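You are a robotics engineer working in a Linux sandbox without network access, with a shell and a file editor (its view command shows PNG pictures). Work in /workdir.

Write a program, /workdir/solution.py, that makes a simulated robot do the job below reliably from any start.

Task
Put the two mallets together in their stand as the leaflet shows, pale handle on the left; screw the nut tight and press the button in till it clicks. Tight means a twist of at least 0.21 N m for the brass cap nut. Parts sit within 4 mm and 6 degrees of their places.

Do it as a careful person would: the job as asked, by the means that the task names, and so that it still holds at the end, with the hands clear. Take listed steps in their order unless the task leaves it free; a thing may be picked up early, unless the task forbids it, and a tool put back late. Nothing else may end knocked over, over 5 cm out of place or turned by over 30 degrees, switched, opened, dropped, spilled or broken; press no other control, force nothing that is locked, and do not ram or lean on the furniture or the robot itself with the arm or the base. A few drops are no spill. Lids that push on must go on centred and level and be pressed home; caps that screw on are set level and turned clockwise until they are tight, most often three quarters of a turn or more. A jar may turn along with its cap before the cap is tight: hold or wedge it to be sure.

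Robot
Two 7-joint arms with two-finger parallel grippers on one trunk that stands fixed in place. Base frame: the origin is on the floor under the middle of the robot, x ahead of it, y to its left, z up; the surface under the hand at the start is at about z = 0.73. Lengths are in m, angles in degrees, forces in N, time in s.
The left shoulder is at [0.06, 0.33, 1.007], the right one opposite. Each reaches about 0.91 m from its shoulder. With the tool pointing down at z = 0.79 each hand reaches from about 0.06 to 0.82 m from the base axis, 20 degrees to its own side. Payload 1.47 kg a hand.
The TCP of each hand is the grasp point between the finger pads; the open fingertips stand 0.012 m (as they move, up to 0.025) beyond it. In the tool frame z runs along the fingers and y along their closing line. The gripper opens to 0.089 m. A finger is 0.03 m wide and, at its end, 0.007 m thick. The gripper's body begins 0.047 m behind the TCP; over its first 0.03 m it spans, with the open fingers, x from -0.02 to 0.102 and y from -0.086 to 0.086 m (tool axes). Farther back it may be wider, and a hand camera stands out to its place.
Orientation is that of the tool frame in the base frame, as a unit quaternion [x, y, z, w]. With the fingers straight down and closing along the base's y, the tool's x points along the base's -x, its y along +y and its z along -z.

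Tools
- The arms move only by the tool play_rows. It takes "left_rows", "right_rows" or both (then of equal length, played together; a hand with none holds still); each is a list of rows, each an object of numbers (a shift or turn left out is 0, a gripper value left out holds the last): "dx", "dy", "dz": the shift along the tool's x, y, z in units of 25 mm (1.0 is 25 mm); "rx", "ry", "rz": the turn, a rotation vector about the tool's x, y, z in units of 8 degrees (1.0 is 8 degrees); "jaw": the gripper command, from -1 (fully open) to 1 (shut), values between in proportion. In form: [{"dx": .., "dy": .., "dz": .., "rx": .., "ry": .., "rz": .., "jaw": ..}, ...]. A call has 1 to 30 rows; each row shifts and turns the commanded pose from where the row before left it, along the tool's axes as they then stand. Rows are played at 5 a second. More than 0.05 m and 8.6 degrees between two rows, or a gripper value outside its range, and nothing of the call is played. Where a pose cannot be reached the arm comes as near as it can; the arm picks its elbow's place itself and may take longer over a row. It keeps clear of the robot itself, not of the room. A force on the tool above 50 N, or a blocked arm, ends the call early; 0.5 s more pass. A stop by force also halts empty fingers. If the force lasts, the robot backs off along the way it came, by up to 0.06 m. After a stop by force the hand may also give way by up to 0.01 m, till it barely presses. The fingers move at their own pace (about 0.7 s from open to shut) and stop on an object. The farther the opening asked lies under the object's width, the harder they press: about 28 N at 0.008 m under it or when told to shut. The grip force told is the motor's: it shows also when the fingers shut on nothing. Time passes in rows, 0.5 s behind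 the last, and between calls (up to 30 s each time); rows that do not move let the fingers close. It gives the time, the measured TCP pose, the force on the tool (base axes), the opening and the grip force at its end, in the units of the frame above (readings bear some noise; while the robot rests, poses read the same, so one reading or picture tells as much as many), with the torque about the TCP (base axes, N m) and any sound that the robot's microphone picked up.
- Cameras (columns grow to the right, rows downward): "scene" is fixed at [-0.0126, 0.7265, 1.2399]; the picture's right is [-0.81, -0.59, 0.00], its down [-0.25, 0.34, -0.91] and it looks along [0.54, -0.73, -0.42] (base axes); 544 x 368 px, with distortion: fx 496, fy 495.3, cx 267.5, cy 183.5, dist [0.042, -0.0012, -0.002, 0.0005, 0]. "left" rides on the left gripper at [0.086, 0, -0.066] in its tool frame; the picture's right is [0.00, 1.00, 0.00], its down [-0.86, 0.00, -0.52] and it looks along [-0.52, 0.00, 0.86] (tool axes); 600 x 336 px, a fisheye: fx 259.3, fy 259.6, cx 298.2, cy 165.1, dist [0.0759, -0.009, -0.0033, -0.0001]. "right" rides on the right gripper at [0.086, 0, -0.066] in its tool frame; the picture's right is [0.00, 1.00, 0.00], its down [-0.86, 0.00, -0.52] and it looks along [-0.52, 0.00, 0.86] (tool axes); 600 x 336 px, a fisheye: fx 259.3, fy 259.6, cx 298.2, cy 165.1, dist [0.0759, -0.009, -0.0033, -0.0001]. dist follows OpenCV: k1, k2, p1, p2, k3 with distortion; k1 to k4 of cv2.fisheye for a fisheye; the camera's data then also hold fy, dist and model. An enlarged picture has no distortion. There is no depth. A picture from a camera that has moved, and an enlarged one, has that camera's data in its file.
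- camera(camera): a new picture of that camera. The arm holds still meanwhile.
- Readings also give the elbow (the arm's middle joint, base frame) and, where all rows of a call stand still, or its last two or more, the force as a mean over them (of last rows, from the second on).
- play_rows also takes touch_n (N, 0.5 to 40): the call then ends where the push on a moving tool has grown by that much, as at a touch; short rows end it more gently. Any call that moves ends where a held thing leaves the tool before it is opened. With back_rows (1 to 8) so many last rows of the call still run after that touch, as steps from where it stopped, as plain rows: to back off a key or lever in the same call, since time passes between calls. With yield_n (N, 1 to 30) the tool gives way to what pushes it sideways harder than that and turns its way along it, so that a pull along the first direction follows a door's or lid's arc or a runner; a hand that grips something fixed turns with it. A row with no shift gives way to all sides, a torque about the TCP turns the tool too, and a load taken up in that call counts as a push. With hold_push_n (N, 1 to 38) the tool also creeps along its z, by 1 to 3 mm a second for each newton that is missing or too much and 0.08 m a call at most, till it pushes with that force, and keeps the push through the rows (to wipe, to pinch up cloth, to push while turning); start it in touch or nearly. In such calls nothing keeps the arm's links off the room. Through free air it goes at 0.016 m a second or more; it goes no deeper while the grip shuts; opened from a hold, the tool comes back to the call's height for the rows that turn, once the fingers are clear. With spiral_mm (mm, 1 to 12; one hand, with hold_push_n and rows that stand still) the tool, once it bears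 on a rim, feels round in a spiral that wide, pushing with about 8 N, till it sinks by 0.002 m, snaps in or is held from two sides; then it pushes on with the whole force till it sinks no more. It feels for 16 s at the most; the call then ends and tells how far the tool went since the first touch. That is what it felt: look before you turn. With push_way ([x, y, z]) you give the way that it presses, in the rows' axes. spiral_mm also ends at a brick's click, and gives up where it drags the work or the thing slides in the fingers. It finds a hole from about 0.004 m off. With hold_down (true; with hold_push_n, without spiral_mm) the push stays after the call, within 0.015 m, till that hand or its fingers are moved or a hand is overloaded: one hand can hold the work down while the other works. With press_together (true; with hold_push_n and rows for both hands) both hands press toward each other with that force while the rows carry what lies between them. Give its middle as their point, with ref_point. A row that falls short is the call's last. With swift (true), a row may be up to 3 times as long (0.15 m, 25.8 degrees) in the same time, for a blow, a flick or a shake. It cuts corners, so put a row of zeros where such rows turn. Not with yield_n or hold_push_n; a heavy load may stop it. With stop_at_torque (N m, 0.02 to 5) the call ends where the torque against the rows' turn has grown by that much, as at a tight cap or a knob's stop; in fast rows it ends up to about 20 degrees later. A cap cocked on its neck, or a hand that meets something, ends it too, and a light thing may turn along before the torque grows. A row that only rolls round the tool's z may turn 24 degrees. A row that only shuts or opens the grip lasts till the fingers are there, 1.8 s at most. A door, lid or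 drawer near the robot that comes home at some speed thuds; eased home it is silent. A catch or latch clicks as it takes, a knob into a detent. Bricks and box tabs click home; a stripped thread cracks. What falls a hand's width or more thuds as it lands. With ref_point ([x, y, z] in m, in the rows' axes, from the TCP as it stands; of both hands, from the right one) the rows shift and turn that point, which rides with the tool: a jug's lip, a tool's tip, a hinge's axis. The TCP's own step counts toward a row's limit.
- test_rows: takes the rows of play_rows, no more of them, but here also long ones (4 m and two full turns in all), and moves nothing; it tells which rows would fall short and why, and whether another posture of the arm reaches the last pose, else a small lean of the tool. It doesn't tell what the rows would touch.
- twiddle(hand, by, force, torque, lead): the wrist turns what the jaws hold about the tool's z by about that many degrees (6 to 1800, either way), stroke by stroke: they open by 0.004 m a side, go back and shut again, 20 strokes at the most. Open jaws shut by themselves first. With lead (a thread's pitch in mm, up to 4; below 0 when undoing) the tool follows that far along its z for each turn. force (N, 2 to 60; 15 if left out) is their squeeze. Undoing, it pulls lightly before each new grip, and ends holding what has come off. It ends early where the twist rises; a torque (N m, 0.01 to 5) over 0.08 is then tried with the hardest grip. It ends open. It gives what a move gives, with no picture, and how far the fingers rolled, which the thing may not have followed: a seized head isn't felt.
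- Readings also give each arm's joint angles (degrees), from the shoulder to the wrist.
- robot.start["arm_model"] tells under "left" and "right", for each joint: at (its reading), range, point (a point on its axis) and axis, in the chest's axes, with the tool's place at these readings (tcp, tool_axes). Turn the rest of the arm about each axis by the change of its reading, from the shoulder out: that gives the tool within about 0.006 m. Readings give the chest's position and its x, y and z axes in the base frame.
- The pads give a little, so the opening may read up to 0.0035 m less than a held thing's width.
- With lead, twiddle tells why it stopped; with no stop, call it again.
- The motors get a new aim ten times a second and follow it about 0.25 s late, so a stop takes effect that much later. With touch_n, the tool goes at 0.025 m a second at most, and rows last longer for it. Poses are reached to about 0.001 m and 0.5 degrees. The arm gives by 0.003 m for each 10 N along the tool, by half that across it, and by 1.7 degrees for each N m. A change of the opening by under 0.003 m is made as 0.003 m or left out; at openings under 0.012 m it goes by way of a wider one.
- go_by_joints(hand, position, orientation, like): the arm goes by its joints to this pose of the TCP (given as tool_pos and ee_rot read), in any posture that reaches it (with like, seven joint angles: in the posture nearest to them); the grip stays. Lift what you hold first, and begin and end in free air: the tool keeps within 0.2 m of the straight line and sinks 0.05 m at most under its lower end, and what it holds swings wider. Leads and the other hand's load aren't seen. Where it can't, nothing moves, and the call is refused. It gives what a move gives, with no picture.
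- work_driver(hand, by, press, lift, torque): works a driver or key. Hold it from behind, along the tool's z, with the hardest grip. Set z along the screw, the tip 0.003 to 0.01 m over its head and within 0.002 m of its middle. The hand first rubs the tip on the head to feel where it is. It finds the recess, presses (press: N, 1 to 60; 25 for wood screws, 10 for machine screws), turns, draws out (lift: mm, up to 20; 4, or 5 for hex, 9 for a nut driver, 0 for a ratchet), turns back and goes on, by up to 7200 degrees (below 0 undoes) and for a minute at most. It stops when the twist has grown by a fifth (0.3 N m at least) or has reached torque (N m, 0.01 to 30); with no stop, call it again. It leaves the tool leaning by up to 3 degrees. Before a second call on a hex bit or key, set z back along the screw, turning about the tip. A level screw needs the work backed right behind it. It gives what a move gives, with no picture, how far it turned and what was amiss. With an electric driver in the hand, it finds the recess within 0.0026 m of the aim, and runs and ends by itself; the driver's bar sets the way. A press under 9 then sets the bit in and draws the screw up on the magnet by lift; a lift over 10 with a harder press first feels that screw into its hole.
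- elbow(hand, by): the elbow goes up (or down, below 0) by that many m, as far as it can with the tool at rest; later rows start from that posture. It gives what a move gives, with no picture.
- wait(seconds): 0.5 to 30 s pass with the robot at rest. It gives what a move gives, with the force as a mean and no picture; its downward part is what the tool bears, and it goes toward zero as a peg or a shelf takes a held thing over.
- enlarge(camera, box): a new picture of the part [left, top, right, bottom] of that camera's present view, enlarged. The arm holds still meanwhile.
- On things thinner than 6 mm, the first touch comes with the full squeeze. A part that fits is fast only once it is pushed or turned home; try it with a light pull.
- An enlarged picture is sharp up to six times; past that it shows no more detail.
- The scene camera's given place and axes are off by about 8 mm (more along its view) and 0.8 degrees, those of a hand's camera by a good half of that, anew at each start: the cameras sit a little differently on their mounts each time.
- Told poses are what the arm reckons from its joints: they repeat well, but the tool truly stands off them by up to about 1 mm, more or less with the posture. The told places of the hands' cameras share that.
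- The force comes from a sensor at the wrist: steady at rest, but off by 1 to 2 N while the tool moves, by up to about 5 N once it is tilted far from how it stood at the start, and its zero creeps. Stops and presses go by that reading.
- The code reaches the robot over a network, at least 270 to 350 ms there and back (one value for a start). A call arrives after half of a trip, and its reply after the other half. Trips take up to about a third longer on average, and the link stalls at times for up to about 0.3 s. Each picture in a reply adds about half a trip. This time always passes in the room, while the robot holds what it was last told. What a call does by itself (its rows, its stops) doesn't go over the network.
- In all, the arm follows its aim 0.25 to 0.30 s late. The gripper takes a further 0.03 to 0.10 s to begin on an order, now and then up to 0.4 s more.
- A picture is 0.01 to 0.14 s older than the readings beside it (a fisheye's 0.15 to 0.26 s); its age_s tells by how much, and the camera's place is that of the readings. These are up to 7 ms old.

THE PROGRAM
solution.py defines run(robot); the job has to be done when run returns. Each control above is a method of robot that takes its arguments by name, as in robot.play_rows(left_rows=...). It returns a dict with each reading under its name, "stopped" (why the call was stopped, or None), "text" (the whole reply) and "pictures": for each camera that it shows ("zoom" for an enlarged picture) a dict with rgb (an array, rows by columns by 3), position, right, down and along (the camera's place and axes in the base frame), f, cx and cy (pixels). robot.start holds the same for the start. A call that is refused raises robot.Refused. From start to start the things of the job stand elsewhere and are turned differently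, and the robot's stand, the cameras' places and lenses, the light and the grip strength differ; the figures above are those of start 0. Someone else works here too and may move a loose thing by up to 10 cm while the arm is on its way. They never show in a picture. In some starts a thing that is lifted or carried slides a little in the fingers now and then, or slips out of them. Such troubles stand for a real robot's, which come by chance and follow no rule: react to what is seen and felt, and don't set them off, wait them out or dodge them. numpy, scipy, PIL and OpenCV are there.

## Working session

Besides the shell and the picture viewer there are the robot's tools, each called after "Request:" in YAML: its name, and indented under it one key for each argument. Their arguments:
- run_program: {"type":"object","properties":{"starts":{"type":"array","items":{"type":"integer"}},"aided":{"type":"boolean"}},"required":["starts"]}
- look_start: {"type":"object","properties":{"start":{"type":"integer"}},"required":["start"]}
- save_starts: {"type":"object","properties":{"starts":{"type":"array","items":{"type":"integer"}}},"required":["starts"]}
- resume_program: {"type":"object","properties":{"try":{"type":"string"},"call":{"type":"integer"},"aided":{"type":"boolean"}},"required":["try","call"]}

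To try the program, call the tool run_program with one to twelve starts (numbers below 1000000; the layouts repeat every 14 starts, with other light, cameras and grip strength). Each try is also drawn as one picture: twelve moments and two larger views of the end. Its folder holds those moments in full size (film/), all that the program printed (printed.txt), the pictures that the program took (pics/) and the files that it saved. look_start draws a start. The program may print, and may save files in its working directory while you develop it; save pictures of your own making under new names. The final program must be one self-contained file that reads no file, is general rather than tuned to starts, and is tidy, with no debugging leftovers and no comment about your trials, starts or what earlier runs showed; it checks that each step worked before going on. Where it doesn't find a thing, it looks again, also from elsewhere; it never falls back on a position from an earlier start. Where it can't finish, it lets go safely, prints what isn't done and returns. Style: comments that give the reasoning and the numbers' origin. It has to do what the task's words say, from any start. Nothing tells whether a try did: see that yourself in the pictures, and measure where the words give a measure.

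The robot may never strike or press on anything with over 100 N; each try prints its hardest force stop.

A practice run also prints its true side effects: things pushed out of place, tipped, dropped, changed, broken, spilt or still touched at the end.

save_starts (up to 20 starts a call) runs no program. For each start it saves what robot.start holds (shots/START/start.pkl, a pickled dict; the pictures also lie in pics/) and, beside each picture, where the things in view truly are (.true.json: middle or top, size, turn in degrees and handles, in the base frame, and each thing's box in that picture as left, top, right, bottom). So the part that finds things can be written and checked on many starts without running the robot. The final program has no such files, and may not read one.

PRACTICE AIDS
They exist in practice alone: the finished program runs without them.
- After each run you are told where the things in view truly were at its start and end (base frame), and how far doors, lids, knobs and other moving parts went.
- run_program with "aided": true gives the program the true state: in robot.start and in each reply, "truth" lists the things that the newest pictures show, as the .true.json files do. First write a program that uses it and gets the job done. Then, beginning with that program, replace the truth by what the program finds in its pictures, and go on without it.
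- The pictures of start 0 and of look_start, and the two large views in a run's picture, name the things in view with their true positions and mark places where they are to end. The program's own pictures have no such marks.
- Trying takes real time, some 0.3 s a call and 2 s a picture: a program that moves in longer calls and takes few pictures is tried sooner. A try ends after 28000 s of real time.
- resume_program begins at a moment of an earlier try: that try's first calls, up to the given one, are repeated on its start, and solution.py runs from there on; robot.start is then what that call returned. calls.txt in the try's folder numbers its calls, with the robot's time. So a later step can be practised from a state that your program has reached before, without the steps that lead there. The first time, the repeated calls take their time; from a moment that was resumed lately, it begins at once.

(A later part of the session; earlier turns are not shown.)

```bash
cd /workdir/dev; sed -n 255,350p p70_job.py; cat p20_models.py; cat d_log.py d_res.py mkres.py
```

```text
    def let_go(self, arm, rise):
        part, arm.load = arm.load, None
        arm.grip(max(part.width, arm.gap) + OPENING)
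        arm.rise(rise)

    def present(self, arm, seat):
        """Carry the load to the seat and measure it in the fingers. Returns the pose that it is to get."""
        for _ in range(3):
            grasp = inv(arm.load_pose)
            ways = seat.ways(grasp)
            detour = np.array([norm(rotvec(inv(arm.pose) @ way[0])) for way in ways])
            cost, i, posture = best_placing(arm, seat, grasp, np.minimum(detour / 60, 0.5), arm.other.q)
            if not np.isfinite(cost):
                raise Setback(f"there is no way to place the {arm.load.name} as it lies in the fingers")
            arm.travel(ways[i, 0], posture)
            self.check_hold(arm)
            if self.measure_load(arm):
                break
        return seat.goals[i]

    def lower(self, arm, goal, start, beyond):
        """Hold the load `start` over the goal, then feel down, to `beyond` it. Returns how far short it stops."""
        axis, tool = goal[:3, 2] if goal[2, 2] > 0.95 else Z, goal @ inv(arm.load_pose)

        def short():
            return (apply(arm.pose @ arm.load_pose, np.zeros(3)) - goal[:3, 3]) @ axis

        arm.slide(shift(max(short(), start) * axis) @ tool)
        arm.slide(shift(start * axis) @ tool)
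        arm.settle(shift(start * axis) @ tool, arm.load_pose[:3, 3])
        # Where the way is short, so are the rows: at 10 mm a second the push ends at about 12 N.
        touched = arm.feel(shift(-beyond * axis) @ tool, (5 if start > 20 * MM else 2) * MM, touch_n=4)
        self.check_hold(arm)
        return short() if touched else -np.inf

    def put_down(self, arm, spot):
        goal = self.present(arm, spot)
        if not -10 * MM < self.lower(arm, goal, 4 * MM, 11 * MM) < 2 * MM:
            raise Setback(f"the {spot.part.name} did not meet the table where it should")
        spot.part.pose = goal @ inv(spot.pose) @ spot.rest
        self.let_go(arm, lift_over(arm.pose, spot.top + 30 * MM))

    def detour(self, part, seat, later, limit):
        """The first move (plan, spot) of the shortest chain of moves over the table after which the part gets
        to its seat, each at a cost under `limit`. Only a part that has no other way is moved more than once."""
        places = free_spots(self.bench, self.arms, part)
        untried = [[Spot(part, shift(place) @ turn(Z, yaw), lie, rest) for place in places
                    for yaw in range(0, part.period or 360, 45 if part.turns_matter(lie) else 360)]
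                   for lie, rest in [*zip(part.lies, part.lies), *part.topples]]
        reached = [(None, part.pose)]
        for first, start in reached:
            for spots in filter(None, untried):
                plans = list(itertools.islice(takings(self.arms, start, spots[0]), 10))
                for spot in list(spots) if plans else ():
                    plan = best_plan(plans, spot, 4 if first is None else 1)
                    if plan.cost < limit:
                        with later():
                            if best_plan(takings(self.arms, spot.rest, seat), seat, 2).cost < min(limit, 2 * AWKWARD):
                                return first or (plan, spot)
                        spots.remove(spot)
                        if limit == np.inf:
                            reached.append((first or (plan, spot), spot.rest))
        return None

    def prepare(self, step, later=contextlib.nullcontext):
        """A plan that takes the step's part to its seat. If there is no good one, as the bench will be `later`,
        the part is first moved to a free place on the table, which hands it over or turns it round."""
        part = step.part
        for moves_left in range(4, -1, -1):
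            with later():
                seat = self.seat(step)
                plan = best_plan(takings(self.arms, part.pose, seat), seat)
            move = plan.cost > AWKWARD and moves_left and part not in self.mounted and self.detour(part, seat, later, plan.cost - 1)
            if not move:
                return plan
            self.take(part, move[0])
            self.put_down(move[0].arm, move[1])

    @contextlib.contextmanager
    def as_before(self, step):
        """Lets the bench be for a while as it will be when that step's turn comes."""
        earlier = [s for s in self.steps[:self.steps.index(step)] if s.part not in self.mounted]
        poses = [s.part.pose for s in earlier]
        for s in earlier:
            s.part.pose = self.on_axis(s, s.home)
        try:
            yield
        finally:
            for s, pose in zip(earlier, poses):
                s.part.pose = pose

    # --- the steps
    def bring(self, arm, step):
        """Bring the load onto its handle, or into its hole, as far as it goes by itself."""
        part, depth = step.part, (step.meets - step.let_go) * MM
        # A part that has slid on by 40 mm drops the rest of the way, and the button's peg stays upright once it


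# ---------------------------------------------------------------------------
# The kit and the hand. Sizes are in mm, measured in enlarged pictures.
# ---------------------------------------------------------------------------
TABLE = 0.73            # given height of the surface
HOLE_FLOOR, STAND_TOP, HOLE_SPACING = 7.6 * MM, 50 * MM, 120 * MM
BLOCK_TOP, CRADLE_RISE, CROSS_TOP = 20 * MM, 11.5 * MM, HOLE_FLOOR + 180 * MM


def bore(radius, foot, top, chamfer, frame=np.eye(4)):
    """A hole from `foot` to `top`, with a chamfered mouth."""
    return Turned([(0, foot), (radius, foot), (radius, top - chamfer), (radius + chamfer, top),
                   (radius + chamfer, top + 1), (0, top + 1)], frame=frame, hole=True)


def handle(length, stuff):
    return Turned([(0, 0), (11, 0), (15.2, 2.1), (16, 5.6), (16, 48), (15.4, 60), (13.7, 72), (12.4, 82), (12.1, 89),
                   (12.6, 96), (13.9, 103.5), (16, 109.5), (16, 120), (11, 120), (11, length - 0.8),
                   (10.2, length), (0, length)], stuff)


def cheek(side):
    """One of the cross head's two round ends."""
    return Turned([(0, 19.8), (19, 19.8), (17.4, 23.5), (22.4, 32.5), (22.4, 49.2), (20.5, 53.1), (0, 53.1)],
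                  "pale", shift(23 * MM * Z) @ turn(Y, 90 * side))


STAND = Shape(Box((-35, -105, 7.6), (35, 105, 50), "brown"), Box((-39.8, -129.7, 0), (39.8, 129.7, 7.6), "pale"),
              *[bore(16.5, 7.6, 50, 1.8, shift(side * HOLE_SPACING / 2 * Y)) for side in (1, -1)])
# The leaflet's origin is the middle of its lower edge; it leans back along x, on a strut.
LEAFLET = Shape(Box((0, -210, 0), (25, 210, 297), "card", turn(Y, 27)))
LEAFLET_FOOT = Shape(Box((0, -210, 0), (2, 210, 50), "card", turn(Y, 27)))
LEAFLET_FACE = apply(turn(Y, 27), [(0, y * MM, z * MM) for y in range(-205, 210, 10) for z in range(5, 120, 10)])
# The wall behind the bench, the shelf on it with its load, and the shelf's brackets, all from the stand's foot
# and with 15 mm to spare.
WALL_AND_SHELF = [Box((345, -2000, 0), (900, 2000, 2000)), Box((60, -2000, 490), (400, -180, 620)),
                  Box((200, -2000, 390), (400, -280, 500))]
BLOCK = Shape(Box((-95, -30, 0), (95, 30, 20), "pale"))
# The half of the cradle that lies under one handle, in that handle's frame.
CRADLE = Shape(Box((5, -36, 20), (27, 36, 120)))
PALE_HANDLE = Shape(handle(208, "pale"), Turned([(0, 208), (3.9, 208), (3.9, 218), (0, 218)]))
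BROWN_HANDLE = Shape(handle(180, "brown"), bore(5.2, 165, 180, 0.8))
FERRULE = Shape(Turned([(0, 0), (15.2, 0), (16, 0.8), (16, 13.2), (15.2, 14), (0, 14)], "brass"), bore(11.2, -1, 14, 1))
DARK_HEAD = Shape(Turned([(0, 0), (20.8, 0), (22.8, 3), (27.5, 68.4), (26.5, 73), (20, 74.3), (12, 75), (0, 75)], "dark"),
                  bore(11.2, -1, 75, 0.8))
CROSS_HEAD = Shape(Box((-19.8, -23, 0), (19.8, 23, 46), "pale"), cheek(1), cheek(-1), bore(11.2, -1, 46, 0.8))
NUT = Shape(Turned([(0, 0), (14.4, 0), (15.1, 0.7), (15.1, 10.5), (12.7, 12.2), (10.5, 13.7), (7.5, 15.3), (3.7, 16.6),
                    (0, 17.1)], "brass"))
BUTTON = Shape(Turned([(0, 0), (4.2, 0), (5, 0.8), (5, 13), (13.5, 13), (14, 13.5), (14, 21), (13.3, 22.3), (11.5, 23.5),
                       (6.9, 24.6), (0, 25)], "dark"))

FULL_GAP = 0.089
EYE = np.array([0.086, 0, -0.066])      # the hand camera's given place in the tool frame
PAD = 16 * MM           # half the width of a finger


def fingertip(gap):
    """How far the tips stand beyond the TCP: they swing on 54.6 mm links, farthest out at a gap of 17 mm."""
    return 25.5 * MM - 54.6 * MM + np.sqrt((54.6 * MM) ** 2 - (gap / 2 - 8.5 * MM) ** 2)


def finger_bodies(gap):
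    """Each finger's tip, its pad and its three links, in the tool frame."""
    h, tip = gap / 2 / MM, fingertip(gap) / MM
    knuckle, elbow = np.array([0, h + 9, tip - 44]), np.array([0, 45 + 0.74 * h, -38 - 0.93 * h])
    links = ((knuckle, elbow, 16), (elbow, np.array([0, 35, -85]), 8), (knuckle, np.array([0, 15, -66]), 14))
    bodies = []
    for side in (np.eye(4), turn(Z, 180)):
        bodies += [Box((-16, h, tip - 9), (16, h + 7, tip), frame=side),
                   Box((-16, h, tip - 46), (16, h + 14, tip - 9), frame=side)]
        bodies += [Box((-width, -8, -5), (width, 8, norm(b - a) + 5), frame=side @ shift(a * MM) @ align(Z, b - a))
                   for a, b, width in links]
    return bodies


def palm_bodies():
    """The gripper's body, its flange, its plug box, the hand camera and the camera's bracket."""
    return [Box((-22, -50, -100), (22, 50, -46)), Box((-38, -50, -185), (38, 50, -100)),
            Box((-58, -20, -120), (-22, 20, -82)), Box((74, -18, -102), (110, 18, -66)),
            Box((30, -12, -135), (92, 12, -95))]


@functools.cache
def hand_skin(gap_mm):
    """Points on the hand, and how far off each is to be kept: the palm's are coarse, and its form less sure."""
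    fingers, palm = Shape(*finger_bodies(gap_mm * MM)).skin(9 * MM), Shape(*palm_bodies()).skin(18 * MM)
    return np.vstack([fingers, palm]), np.repeat([0, 4 * MM], [len(fingers), len(palm)])


# ---- development logging (not part of the final program)
import pickle, time, traceback, sys
np.set_printoptions(precision=4, suppress=True, linewidth=170)
LOG = open('log.txt', 'w'); REC = []; TRUTH = {}; CALLS = [0]; NOW = [0.0]
def L(*a):
    print(f'[{CALLS[0]} {NOW[0]:.0f}s cpu{time.process_time():.0f}]', *a, file=LOG, flush=True)
_print = print
class Proxy:
    def __init__(self, robot):
        self._r = robot; self.start = robot.start; self.Refused = robot.Refused
    def __getattr__(self, name):
        f = getattr(self._r, name)
        def call(**k):
            try:
                r = f(**k)
            except self.Refused as e:
                L('  REFUSED', name, str(e)[:300], {x: np.round(v, 3).tolist() for x, v in k.items() if x in ('position', 'orientation', 'like')}, [np.round(np.degrees(a.q)) for a in JOB[0].arms]); raise
            CALLS[0] += 1; NOW[0] = r.get('time_s', NOW[0])
            tl = r.get('truth', []) or []
            for t in tl:
                TRUTH[t['name']] = [u for u in tl if u['name'] == t['name']]
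            side = k.get('hand') or k.get('camera') or ('left' if 'left_rows' in k else 'right')
            a = {x: (len(v) if x.endswith('rows') else v) for x, v in k.items() if x not in ('position', 'orientation', 'like', 'hand', 'camera', 'push_way')}
            if side + '_tool_pos' in r:
                if r.get('heard') or 'left the tool' in (r.get('stopped') or ''): L('   EVENT', name, side, np.array(r[side + '_tool_pos']), r.get('heard'), (r.get('stopped') or '')[:70])
                L('  ', name, side, a, np.array(r[side + '_tool_pos']), (np.round(r[side + '_joint angles']), *(['DEVIATES', np.round(k['like'])] if np.abs(np.subtract(k['like'], r[side + '_joint angles'])).max() > 25 else [])) if name == 'go_by_joints' else '', 'F', r.get(side + '_wrist_force'), 'M', r.get(side + '_moment'), 'gap', r.get(side + '_finger_gap'), r.get(side + '_gripper_force'), (r.get('stopped') or '')[:110], r.get('heard') or '', r.get('fingers rolled') or '')
            else:
                L('  ', name, side, a)
            return r
        return call
_vi = View.__init__
def _init(self, picture, camera, tool, gap):
    _vi(self, picture, camera, tool, gap); self.n = len(REC)
    REC.append(dict(pic=picture, tool=tool, gap=gap, side=camera.side, mount=camera.mount, hue=camera.table_hue, call=CALLS[0], truth=dict(TRUTH),
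                    poses={t.name: t.pose for t in JOB[0].bench.things} if JOB else None,
                    load={a.side: (a.load.name, a.load_pose) for a in JOB[0].arms if a.load} if JOB else None))
View.__init__ = _init
_ai = Arm.__init__
def _init2(self, robot, side, *a):
    _ai(self, robot, side, *a); self.camera.side = side
Arm.__init__ = _init2
JOB = []; LASTVIEW = [None]
_photo = Arm.photo
def _ph(self, *a, **k):
    LASTVIEW[0] = _photo(self, *a, **k); return LASTVIEW[0]
Arm.photo = _ph
def overlay(tag, things):
    view = LASTVIEW[0]
    im = np.ascontiguousarray(np.asarray(REC[view.n]['pic']['rgb'])[..., ::-1].astype(np.uint8))
    for t in things:
        if t.pose is None: continue
        p, _ = t.shape.edges(apply(inv(t.pose), view.eye), 4 / view.scale(apply(t.pose, t.shape.middle))); P = apply(t.pose, p); P = P[view.sees(P, [o for o in things if o is not t and o.pose is not None])]
        for u in np.round(view.project(P)).astype(int):
            if 0 <= u[0] < im.shape[1] and 0 <= u[1] < im.shape[0]: im[u[1], u[0]] = (0, 255, 0)
    cv2.putText(im, f'{CALLS[0]} {tag}', (5, 20), 0, 0.6, (255, 255, 255), 2)
    cv2.imwrite(f'ov{CALLS[0]:04d}.png', im)
_fit = fit; FITS = []
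def fit(*a, **k):
    r = _fit(*a, **k); FITS.append(r); return r
_mark = mark; MARK = [None]
def mark(c, e):
    MARK[0] = f'mark {_mark(c, e):.2f} (c{c:.2f} e{e:.2f})'; return _mark(c, e)
TN = {'pale handle': 'pale studded handle', 'brown handle': 'brown bored handle', 'dark head': 'dark tapered head', 'cross head': 'pale cross head', 'cap nut': 'brass cap nut', 'button': 'dark wooden button'}
def tr(name, mid):
    c = [t for n, ts in TRUTH.items() for t in ts if 'centre' in t and (n == TN.get(name, name) or ('ferrule' in name and 'ferrule' in n))]
    if not c: return ''
    t = min(c, key=lambda t: norm(np.array(t['centre']) - mid))
    return f" truth-err {np.round((mid - np.array(t['centre'])) * 1000, 1)} tilt {t.get('tilt')}"
def desc(x):
    if isinstance(x, Step): return x.part.name
    if isinstance(x, Thing): return x.name
    if isinstance(x, Arm): return x.side
    if isinstance(x, Seat): return f'seat({x.part.name} {x.pose[:3, 3]})'
    if isinstance(x, Plan): return f'plan({x.cost:.2f} {x.arm and x.arm.side} tilt {x.way is not None and round(angle(x.way[-1][:3, 2], -Z))} at {x.grasp is not None and np.round(inv(x.grasp)[:3, 3] * 1000, 1)})'
    if isinstance(x, np.ndarray): return str(x[:3, 3]) if x.shape == (4, 4) else str(x.shape if x.size > 8 else x)
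    if isinstance(x, (tuple, list)): return '(' + ', '.join(map(desc, x[:6])) + ')'
    if isinstance(x, float): return f'{x:.4f}'
    return str(x)[:40]
def dump():
    j = JOB[0]; b = j.bench; ix = lambda t: b.things.index(t)
    pickle.dump(dict(poses=[t.pose for t in b.things], clutter=b.clutter.astype(np.float16), corner=b.corner, bare=b.bare, readings=dict((k, v) for k, v in j.left.readings.items() if k.startswith(('left_', 'right_'))),
                     load=[(a.load and ix(a.load), a.load_pose, a.origin, a.camera.mount, a.camera.table_hue) for a in j.arms], mounted=[ix(t) for t in j.mounted], done=[ix(t) for t in j.done],
                     leans=list(j.leans.values()), travel=TRAVEL[-1:], stocks=j.stocks), open(f'dbg{CALLS[0]:04d}.pkl', 'wb'))
TRAVEL = []; _route = Arm.route
def _rt(self, goal, shunned, count, spare):
    t = time.process_time(); TRAVEL.append((self.side, goal)); r = _route(self, goal, shunned, count, spare)
    if r is None or time.process_time() - t > 3: L('   ROUTE', self.side, np.round(np.degrees(self.q)), np.round(np.degrees(goal)), count, spare, r is not None and len(r), f'{time.process_time() - t:.1f}s')
    return r
Arm.route = _rt
def traced(cls, name):
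    f = getattr(cls, name)
    def g(self, *a, **k):
        L('>', name, *map(desc, a)); FITS.clear()
        try:
            r = f(self, *a, **k)
        except Setback as e:
            if not hasattr(e, 'logged'): L('< SETBACK', name, e); e.logged = 1; dump()
            if name == 'measure_load': L('   fits', MARK[0], np.round(max(FITS, key=lambda f: f[1][0])[0], 1)); overlay('FAILED load', [Placed(a[0].load.shape, a[0].pose @ a[0].load_pose)])
            raise
        if name == 'measure_load':
            v, s = max(FITS, key=lambda f: f[1][0]); P = a[0].pose @ a[0].load_pose
            L('   LOAD', a[0].load.name, MARK[0], np.round(v, 1), len(FITS), tr(a[0].load.name, apply(P, a[0].load.shape.middle))); overlay(f'load {s[0]:.2f}', [Placed(a[0].load.shape, P)])
        elif name == 'measure_stack':
            N = [f for f in FITS if len(f[0]) == 6]; ONE = [f for f in FITS if len(f[0]) == 1]; v, s = max(N, key=lambda f: f[1].sum() + f[1][-1] - np.maximum(np.abs(f[0][:3]) - 4, 0).sum()); st = [x.part for x in self.stack(a[1])]
            L('   STACK', a[1].name, r, MARK[0], np.round(v, 1), np.round(s, 2), ONE and np.round(max(ONE, key=lambda f: f[1][0])[0], 1), 'lean', np.round(np.degrees(a[1].pose[:2, 2]), 2), tr(st[-1].name, st[-1].middle) if st else ''); overlay(f'stack {np.round(s, 2)}', st + ([Placed(a[0].load.shape, a[0].pose @ a[0].load_pose)] if a[0].load else []))
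        elif name in ('take_stock', 'survey'):
            for t in self.bench.things: L('   ', t.name, t.pose is not None and (t.middle, round(heading(t.pose[:3, 0])), round(angle(t.pose[:3, 2], Z)), tr(t.name, t.middle)))
        elif r is not None: L('<', name, desc(r))
        return r
    setattr(cls, name, g)
for _n in dir(Job):
    if not _n.startswith('_') and _n not in ('straight', 'stack', 'on_axis', 'seat', 'check_hold', 'as_before', 'run', 'holds', 'to_do', 'is_home', 'askew', 'mount', 'stop_steadying', 'let_go') and callable(getattr(Job, _n)) and not getattr(getattr(Job, _n), 'quiet', 0): traced(Job, _n)
_ex = Bench.examine
def _examine(self, thing, views, pose, *a):
    r = _ex(self, thing, views, pose, *a)
    if len(views) == 1 and isinstance(thing, Part):
        L('   EXAMINE', thing.name, MARK[0], 'moved', np.round((apply(r[1], thing.shape.middle) - apply(pose, thing.shape.middle)) * 1000, 1), tr(thing.name, apply(r[1], thing.shape.middle))); overlay(f'examine {r[0]:.2f}', [Placed(thing.shape, r[1])])
    return r
Bench.examine = _examine
_ad = Bench.adopt
def _adopt(self, found):
    _ad(self, found)
    L('   MARKS', [(t.name, float(round(m, 2)), t.pose is p) for m, p, t in sorted(found, key=lambda f: -f[0]) if m > 0.7])
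Bench.adopt = _adopt
_ji = Job.__init__
def _jinit(self, robot):
    _ji(self, robot); JOB.append(self)
Job.__init__ = _jinit
_run = run
def run(robot):
    try:
        _run(Proxy(robot))
    except Exception:
        L(traceback.format_exc()); print(traceback.format_exc()[-600:])
    finally:
        L('end'); print('calls', CALLS[0], 'time', NOW[0], 'cpu', round(time.process_time()))
        pickle.dump(dict(rec=REC, start=JOB[0].left.robot.start if JOB else robot.start), open('rec.pkl', 'wb'))


import base64
_ji2 = Job.__init__
def _resume(self, robot):
    robot.start = dict(robot.start, pictures={s: robot._r.camera(camera=s)['pictures'][s] for s in ('left', 'right')})
    _ji2(self, robot); d = pickle.loads(base64.b64decode(b'gASV1hIAAAAAAAB9lCiMBXBvc2VzlF2UKIwWbnVtcHkuX2NvcmUubXVsdGlhcnJheZSMDF9yZWNvbnN0cnVjdJSTlIwFbnVtcHmUjAduZGFycmF5lJOUSwCFlEMBYpSHlFKUKEsBSwRLBIaUaAaMBWR0eXBllJOUjAJmOJSJiIeUUpQoSwOMATyUTk5OSv////9K/////0sAdJRiiUOAqOoRn/3/7z/dUZGOllxYP8b0B+X+bi+/9FzCnusE5D81SZA/ZFxYv3AqS6T9/+8/59ZUfI6dKT/qPDOinZy+P5mGMLi8eC8/FLyDlJWRKb9XHU/m///vP1yPwvUoXOc/AAAAAAAAAAAAAAAAAAAAAAAAAAAAAAAAAAAAAAAA8D+UdJRiaAVoCEsAhZRoCoeUUpQoSwFLBEsEhpRoEolDgFSk8Eua3O8/6JmjL7vCt78ZfasYWgVoP4WFcmk2tec/1gGTDNnCtz9ZG6XDotzvPwLyXRImPD+//xRfMf49yj+pYFwGCY5nvw5BZpLad0g/va4Av/b/7z/12PHfyV/nPwAAAAAAAAAAAAAAAAAAAAAAAAAAAAAAAAAAAAAAAPA/lHSUYmgFaAhLAIWUaAqHlFKUKEsBSwRLBIaUaBKJQ4AQPlk7H/3ZP6cV32AtPu2/jcjMbVKGMz9d6c2lGfHiPz4Q2UYtPu0/qTIylx/92T9QjA3we4Y1P5UOlgkG+se/fWLjO2SZO79tdggNADQiP7QkN8v//+8/AGk17g9d5z8AAAAAAAAAAAAAAAAAAAAAAAAAAAAAAAAAAAAAAADwP5R0lGJoBWgISwCFlGgKh5RSlChLAUsESwSGlGgSiUOA1jiB5AKsOT9443rkkoCJP3pe4D1d/+8/GNfRjCEh2z9jzF2dRXzUvizyEWdd/+8/EqqRw5KAib9MCFAwVVbWP/aZzdb//++/AKwVuoBVOb5ltlqphaw5P2ZJPdWSPeg/AAAAAAAAAAAAAAAAAAAAAAAAAAAAAAAAAAAAAAAA8D+UdJRiaAVoCEsAhZRoCoeUUpQoSwFLBEsEhpRoEolDgGWJJS3vjTg/TvzU38L8jT9pvcwHH//vP5KLo8WsMds/6rYM8XgB177ifnwtH//vP3pkiLzC/I2/ifA7UwnW2j8JNk/a///vvwCwMkNUyxs+Dr/nmpuOOD/ZGMXHDj3oPwAAAAAAAAAAAAAAAAAAAAAAAAAAAAAAAAAAAAAAAPA/lHSUYmgFaAhLAIWUaAqHlFKUKEsBSwRLBIaUaBKJQ4CxafRjUF9YP6M+GWz9/++/Zs8WJRI8QL9g0U9d9AXkP1wkv+Xh/+8/uv/dxIhUWD+UnEUAJBZ1PyNNiZuW0cY/m65izlwVdb9USEWGQHxAvwV60vPj/+8/6UT0JNyZ5z8AAAAAAAAAAAAAAAAAAAAAAAAAAAAAAAAAAAAAAADwP5R0lGJoBWgISwCFlGgKh5RSlChLAUsESwSGlGgSiUOAK+8jXLlJmT+SLTEpfv3vvyxyixThC1g/eOC5xNr74z8u6CdbgP3vP5XtpiKfSZk/mgBAByWZMr+WFOXJbqSuPyJk562cNzA/Abh/Z2UnWD/u2yao/f/vP2J2XKaRkOc/AAAAAAAAAAAAAAAAAAAAAAAAAAAAAAAAAAAAA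AAA8D+UdJRiaAVoCEsAhZRoCoeUUpQoSwFLBEsEhpRoEolDgLFp9GNQX1g/oz4ZbP3/779mzxYlEjxAvzb8r653BeQ/XCS/5eH/7z+6/93EiFRYP5ScRQAkFnU/aM2T0tTlxj+brmLOXBV1v1RIRYZAfEC/BXrS8+P/7z+r2MUE43DrPwAAAAAAAAAAAAAAAAAAAAAAAAAAAAAAAAAAAAAAAPA/lHSUYmgFaAhLAIWUaAqHlFKUKEsBSwRLBIaUaBKJQ4Ar7yNcuUmZP5ItMSl+/e+/LHKLFOELWD/W6AcfTP3jPy7oJ1uA/e8/le2mIp9JmT+aAEAHJZkyvzkFKx34n64/ImTnrZw3MD8BuH9nZSdYP+7bJqj9/+8/+cPRm5tn6z8AAAAAAAAAAAAAAAAAAAAAAAAAAAAAAAAAAAAAAADwP5R0lGJoBWgISwCFlGgKh5RSlChLAUsESwSGlGgSiUOAsWn0Y1BfWD+jPhls/f/vv2bPFiUSPEC/RhLZImkF5D9cJL/l4f/vP7r/3cSIVFg/lJxFACQWdT/GwhBqMejGP5uuYs5cFXW/VEhFhkB8QL8FetLz4//vP3GyBMGS4+s/AAAAAAAAAAAAAAAAAAAAAAAAAAAAAAAAAAAAAAAA8D+UdJRiaAVoCEsAhZRoCoeUUpQoSwFLBEsEhpRoEolDgLFp9GNQX1g/oz4ZbP3/779mzxYlEjxAv1V5L68aBeQ/XCS/5eH/7z+6/93EiFRYP5ScRQAkFnU/FtarI+70xj+brmLOXBV1v1RIRYZAfEC/BXrS8+P/7z+9jNqoG07uPwAAAAAAAAAAAAAAAAAAAAAAAAAAAAAAAAAAAAAAAPA/lHSUYmgFaAhLAIWUaAqHlFKUKEsBSwRLBIaUaBKJQ4Ar7yNcuUmZP5ItMSl+/e+/LHKLFOELWD820F02d/3jPy7oJ1uA/e8/le2mIp9JmT+aAEAHJZkyv26DSM1yn64/ImTnrZw3MD8BuH9nZSdYP+7bJqj9/+8/foQwtEva6z8AAAAAAAAAAAAAAAAAAAAAAAAAAAAAAAAAAAAAAADwP5R0lGJOZYwEYmFyZZRoBWgISwCFlGgKh5RSlChLAU2/BIWUaA+MAnUxlImIh5RSlChLA4wBfJROTk5K/////0r/////SwB0lGKJQr8EAAAAAAAAAAAAAAAAAAAAAAAAAAAAAAAAAAAAAAAAAAAAAAAAAAAAAAAAAAAAAAAAAAAAAAAAAAAAB/////////////////wAP/8AB/////////////////4AH/+HA/////////////////8AD//Dgf////////4P//////+AB//h4f////////4B///////AAf/w//////////8AP//////gAP/4f/////////8AH//////AAH/8D/9////////Bg//////gAD/+AHgf///////4Af/////wAB//ABwP///////8AP/////4AA//gB8H////////gH/////8AAf/wA+H////////8D/////+AAP/4f///////////5//////AAH/8P//////////////////gAD/+H//////////////////wAB//D//////////////////4AA//gP/////7///////////8AAf/wB+D///4f////3/////+AAP/4AOB///8D////7//////wAH/8APg///8Af///9//////9/n/+AHw///+AD////////////7//Dv////+AAP///////////9//h//////AAB///////////+//w//////gAAP///////////f/4f/////8AAB//AAAAAH///v/8P//////wAAH/gAAAAD///3/+H//////+AAD/wAAAAB//////D///////wAB/4AAAAA//////h///////+AB/8AAAAAf/////w////////4A/+AAAAAP/////4f////////A//AAAAAH/////8P////////4f/gAAAAD/////+H/////////f/wAAAAB//////D///////////4AAAAA//////h///////////////////////wA//////////////////////4Af/////////////////////8AP//////8//////////////+AH//////8P//////////////AP//////8H//////////////h///////+D//////////////w////////h//////////AB//4f///////x////////8AAA//8P///////////////gAAAAf/+H/////////////8AAAAAAP//D////////////gAAAAAAAH//h///////////+AAAAAAAAB//w////////////AA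AAAAAAA//4f///////////gAAAAAAAAf/8P///////////wAAAAAAAAP/+H///////////8AAAAAAAAH//D///////////+AAAAAAAAB//h////////////AAAAAAAAA//w////////////gAAAAAAAAP/4f///////////wAAAAAAAAH/8P///////////4AAAAAAAAD/+H///////////8AAAAAAAAB//D///////////+AAAAAAAAAf/h////////////AAAAAAAAAP+A////////////gAAAAAAAAAAAf///////////wAAAAAAAAAAAAAf/////////8AAAAAAAAAAAAAAAAP//////+AAAAAAAAAAAAAAAAH///////AAAAAAAAAAAACUdJRijARsb2FklF2UKChLDGgFaAhLAIWUaAqHlFKUKEsBSwRLBIaUaBKJQ4CjXPAmgkfvP7C4+GHDwFm/vXiQfesCyz8AM/OnoFCEv5EWWR534x+/E0aWR87/77+z+QXgUzN8vwDQ29RsXUQ/aI1UTRwDyz9fuo8A03V7P3y+1fNRR++/8EIhhJXPoj8AAAAAAAAAAAAAAAAAAAAAAAAAAAAAAAAAAAAAAADwP5R0lGJoBWgISwCFlGgKh5RSlChLAUsESwSGlGgSiUOAP8/h9P//7z++3Ghw6zgsvl3kgvLCrCq/POxuxbh54T9+uBu18UllvvfYDPT//+8/hjsuHqGnK7+mqqqsKoSIP8UOE+rCrCo/YYhRJqGnKz84qO7o///vP2h3wg8tWOc/AAAAAAAAAAAAAAAAAAAAAAAAAAAAAAAAAAAAAAAA8D+UdJRiaAVoCEsAhZRoCoeUUpQoSwFLBEsEhpRoEolDgE2Qjy65/+8/YH6A1JQodr99Z65D0FZ5v9zRnaRszF2/gl/W5Jkcdj9Q4VTO3f/vP41EleESgl6/YzwxJPLvdD+DINg+RWF5P/vgVrW89V0/TbEBPNT/7z+qROwxZFVxPwAAAAAAAAAAAAAAAAAAAAAAAAAAAAAAAAAAAAAAAPA/lHSUYmgFaAhLAIWUaAqHlFKUKEsBSwKFlGgPjAJmNJSJiIeUUpQoSwNoE05OTkr/////Sv////9LAHSUYolDCIsZ/70o7CG+lHSUYnSUKE5oBWgISwCFlGgKh5RSlChLAUsESwSGlGgSiUOADaCvyUDW7j+I9PtxaXZnPyYwZlDLGNE/YDzqAdBter8IqzLGa0VzP6ypmNC//++/H4Yw16Saeb8AAIl8KoElPzaK5+1dGNE/pE49cFDSfT9TsekxH9buv8DjW+iIKJ0/AAAAAAAAAAAAAAAAAAAAAAAAAAAAAAAAAAAAAAAA8D+UdJRiaAVoCEsAhZRoCoeUUpQoSwFLBEsEhpRoEolDgLi0IKuVa9s/0Y+/eQrq7L+LkRehOs07v0wG9869bd0/wHTejwnq7D+hVJ+MlmvbP6WNXtkFE02/ukrmVo76lr/6u8gu+RxQP//uI7Dojcq+TN5c/P7/7z/qL1Q3fVnnPwAAAAAAAAAAAAAAAAAAAAAAAAAAAAAAAAAAAAAAAPA/lHSUYmgFaAhLAIWUaAqHlFKUKEsBSwRLBIaUaBKJQ4CVdNLQ7//vP7lQngFpk2m/sipwXkyJY7+dsTeOkss/P40gKoXromk/Xsoqoev/7z9yk4P+B21pPy65O5O6YHO/bFkwoO10Yz8uOwndoXxpvzsWaO/v/+8/OutcLX9aQT8AAAAAAAAAAAAAAAAAAAAAAAAAAAAAAAAAAAAAAADwP5R0lGJoBWgISwCFlGgKh5RSlChLAUsChZRof4lDCLRbEL5L3TS+lHSUYnSUZYwHbW91bnRlZJRdlChLBksJSwVLCEsLSwdLCmWMBGRvbmWUXZQoSwZLCUsFSwhLC0sHSwpljAVsZWFuc5RdlChoBWgISwCFlGgKh5RSlChLAUsESwSGlGgSiUOAP5917v//7z+RD4NZwCKkPt+FrG6lwDC/AKDLuxXLLT/RBZhAQVimPqzQmUfm/+8/DGVbTDhJdD/g0j2WqE90v/H8bLukwDA/tmvvTDhJdL/1bw825v/vPwB0UV2lWEY/AAAAAAAAAAAAAAAAAAAAAAAAAAAAAAAAAAAAAAAA8D+UdJRiaAVoCEsAhZRoCoeUUpQoSwFLBEsEhpRoEolDgHpLUw3I/e8/WO+nBCPElz/o4XULdeZbPwDStoe9jGy//B65tu3Dl78Ft8Tiyv3vP7oxqCRrxD+/UL3IOEEMjz+s4KIauBNcv0QxAVwoKz0/ZSOBtvz/7z8AAK4CcvYlvwAAAAAAAAAAAAAAAAAAAAAAAAAAAAAAAAAAAAAAAPA/lHSUYmWMBnN0b2Nrc5RLAXUu'));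 b = self.bench; T = b.things
    for t, p in zip(T, d['poses']): t.pose = p
    b.bare = np.unpackbits(d['bare'])[:b.bare.size].reshape(b.bare.shape).astype(bool); b.set_clutter(np.zeros(b.bare.shape))
    for a, (l, lp, o, m, h) in zip(self.arms, d['load']): a.load, a.load_pose, a.origin, a.camera.mount, a.camera.table_hue = l and T[l], lp, o, m, h
    self.mounted = {T[i] for i in d['mounted']}; self.done = {T[i] for i in d['done']}; self.leans = dict(zip(self.leans, d['leans'])); self.stocks = d['stocks']; self.calibrated = True
Job.__init__ = _resume
# mkres.py run call : d_res.py restores the job's knowledge of that moment (for resume_program)
import sys,pickle,base64,numpy as np
d=pickle.load(open(f'/workdir/runs/{sys.argv[1]}/dbg{int(sys.argv[2]):04d}.pkl','rb'))
for k in ('clutter','readings','travel','corner'): d.pop(k)
d['bare']=np.packbits(d['bare'])
open('d_res.py','w').write(f'''

import base64
_ji2 = Job.__init__
def _resume(self, robot):
    robot.start = dict(robot.start, pictures={{s: robot._r.camera(camera=s)['pictures'][s] for s in ('left', 'right')}})
    _ji2(self, robot); d = pickle.loads(base64.b64decode({base64.b64encode(pickle.dumps(d))!r})); b = self.bench; T = b.things
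    for t, p in zip(T, d['poses']): t.pose = p
    b.bare = np.unpackbits(d['bare'])[:b.bare.size].reshape(b.bare.shape).astype(bool); b.set_clutter(np.zeros(b.bare.shape))
    for a, (l, lp, o, m, h) in zip(self.arms, d['load']): a.load, a.load_pose, a.origin, a.camera.mount, a.camera.table_hue = l and T[l], lp, o, m, h
    self.mounted = {{T[i] for i in d['mounted']}}; self.done = {{T[i] for i in d['done']}}; self.leans = dict(zip(self.leans, d['leans'])); self.stocks = d['stocks']; self.calibrated = True
Job.__init__ = _resume
''')
```

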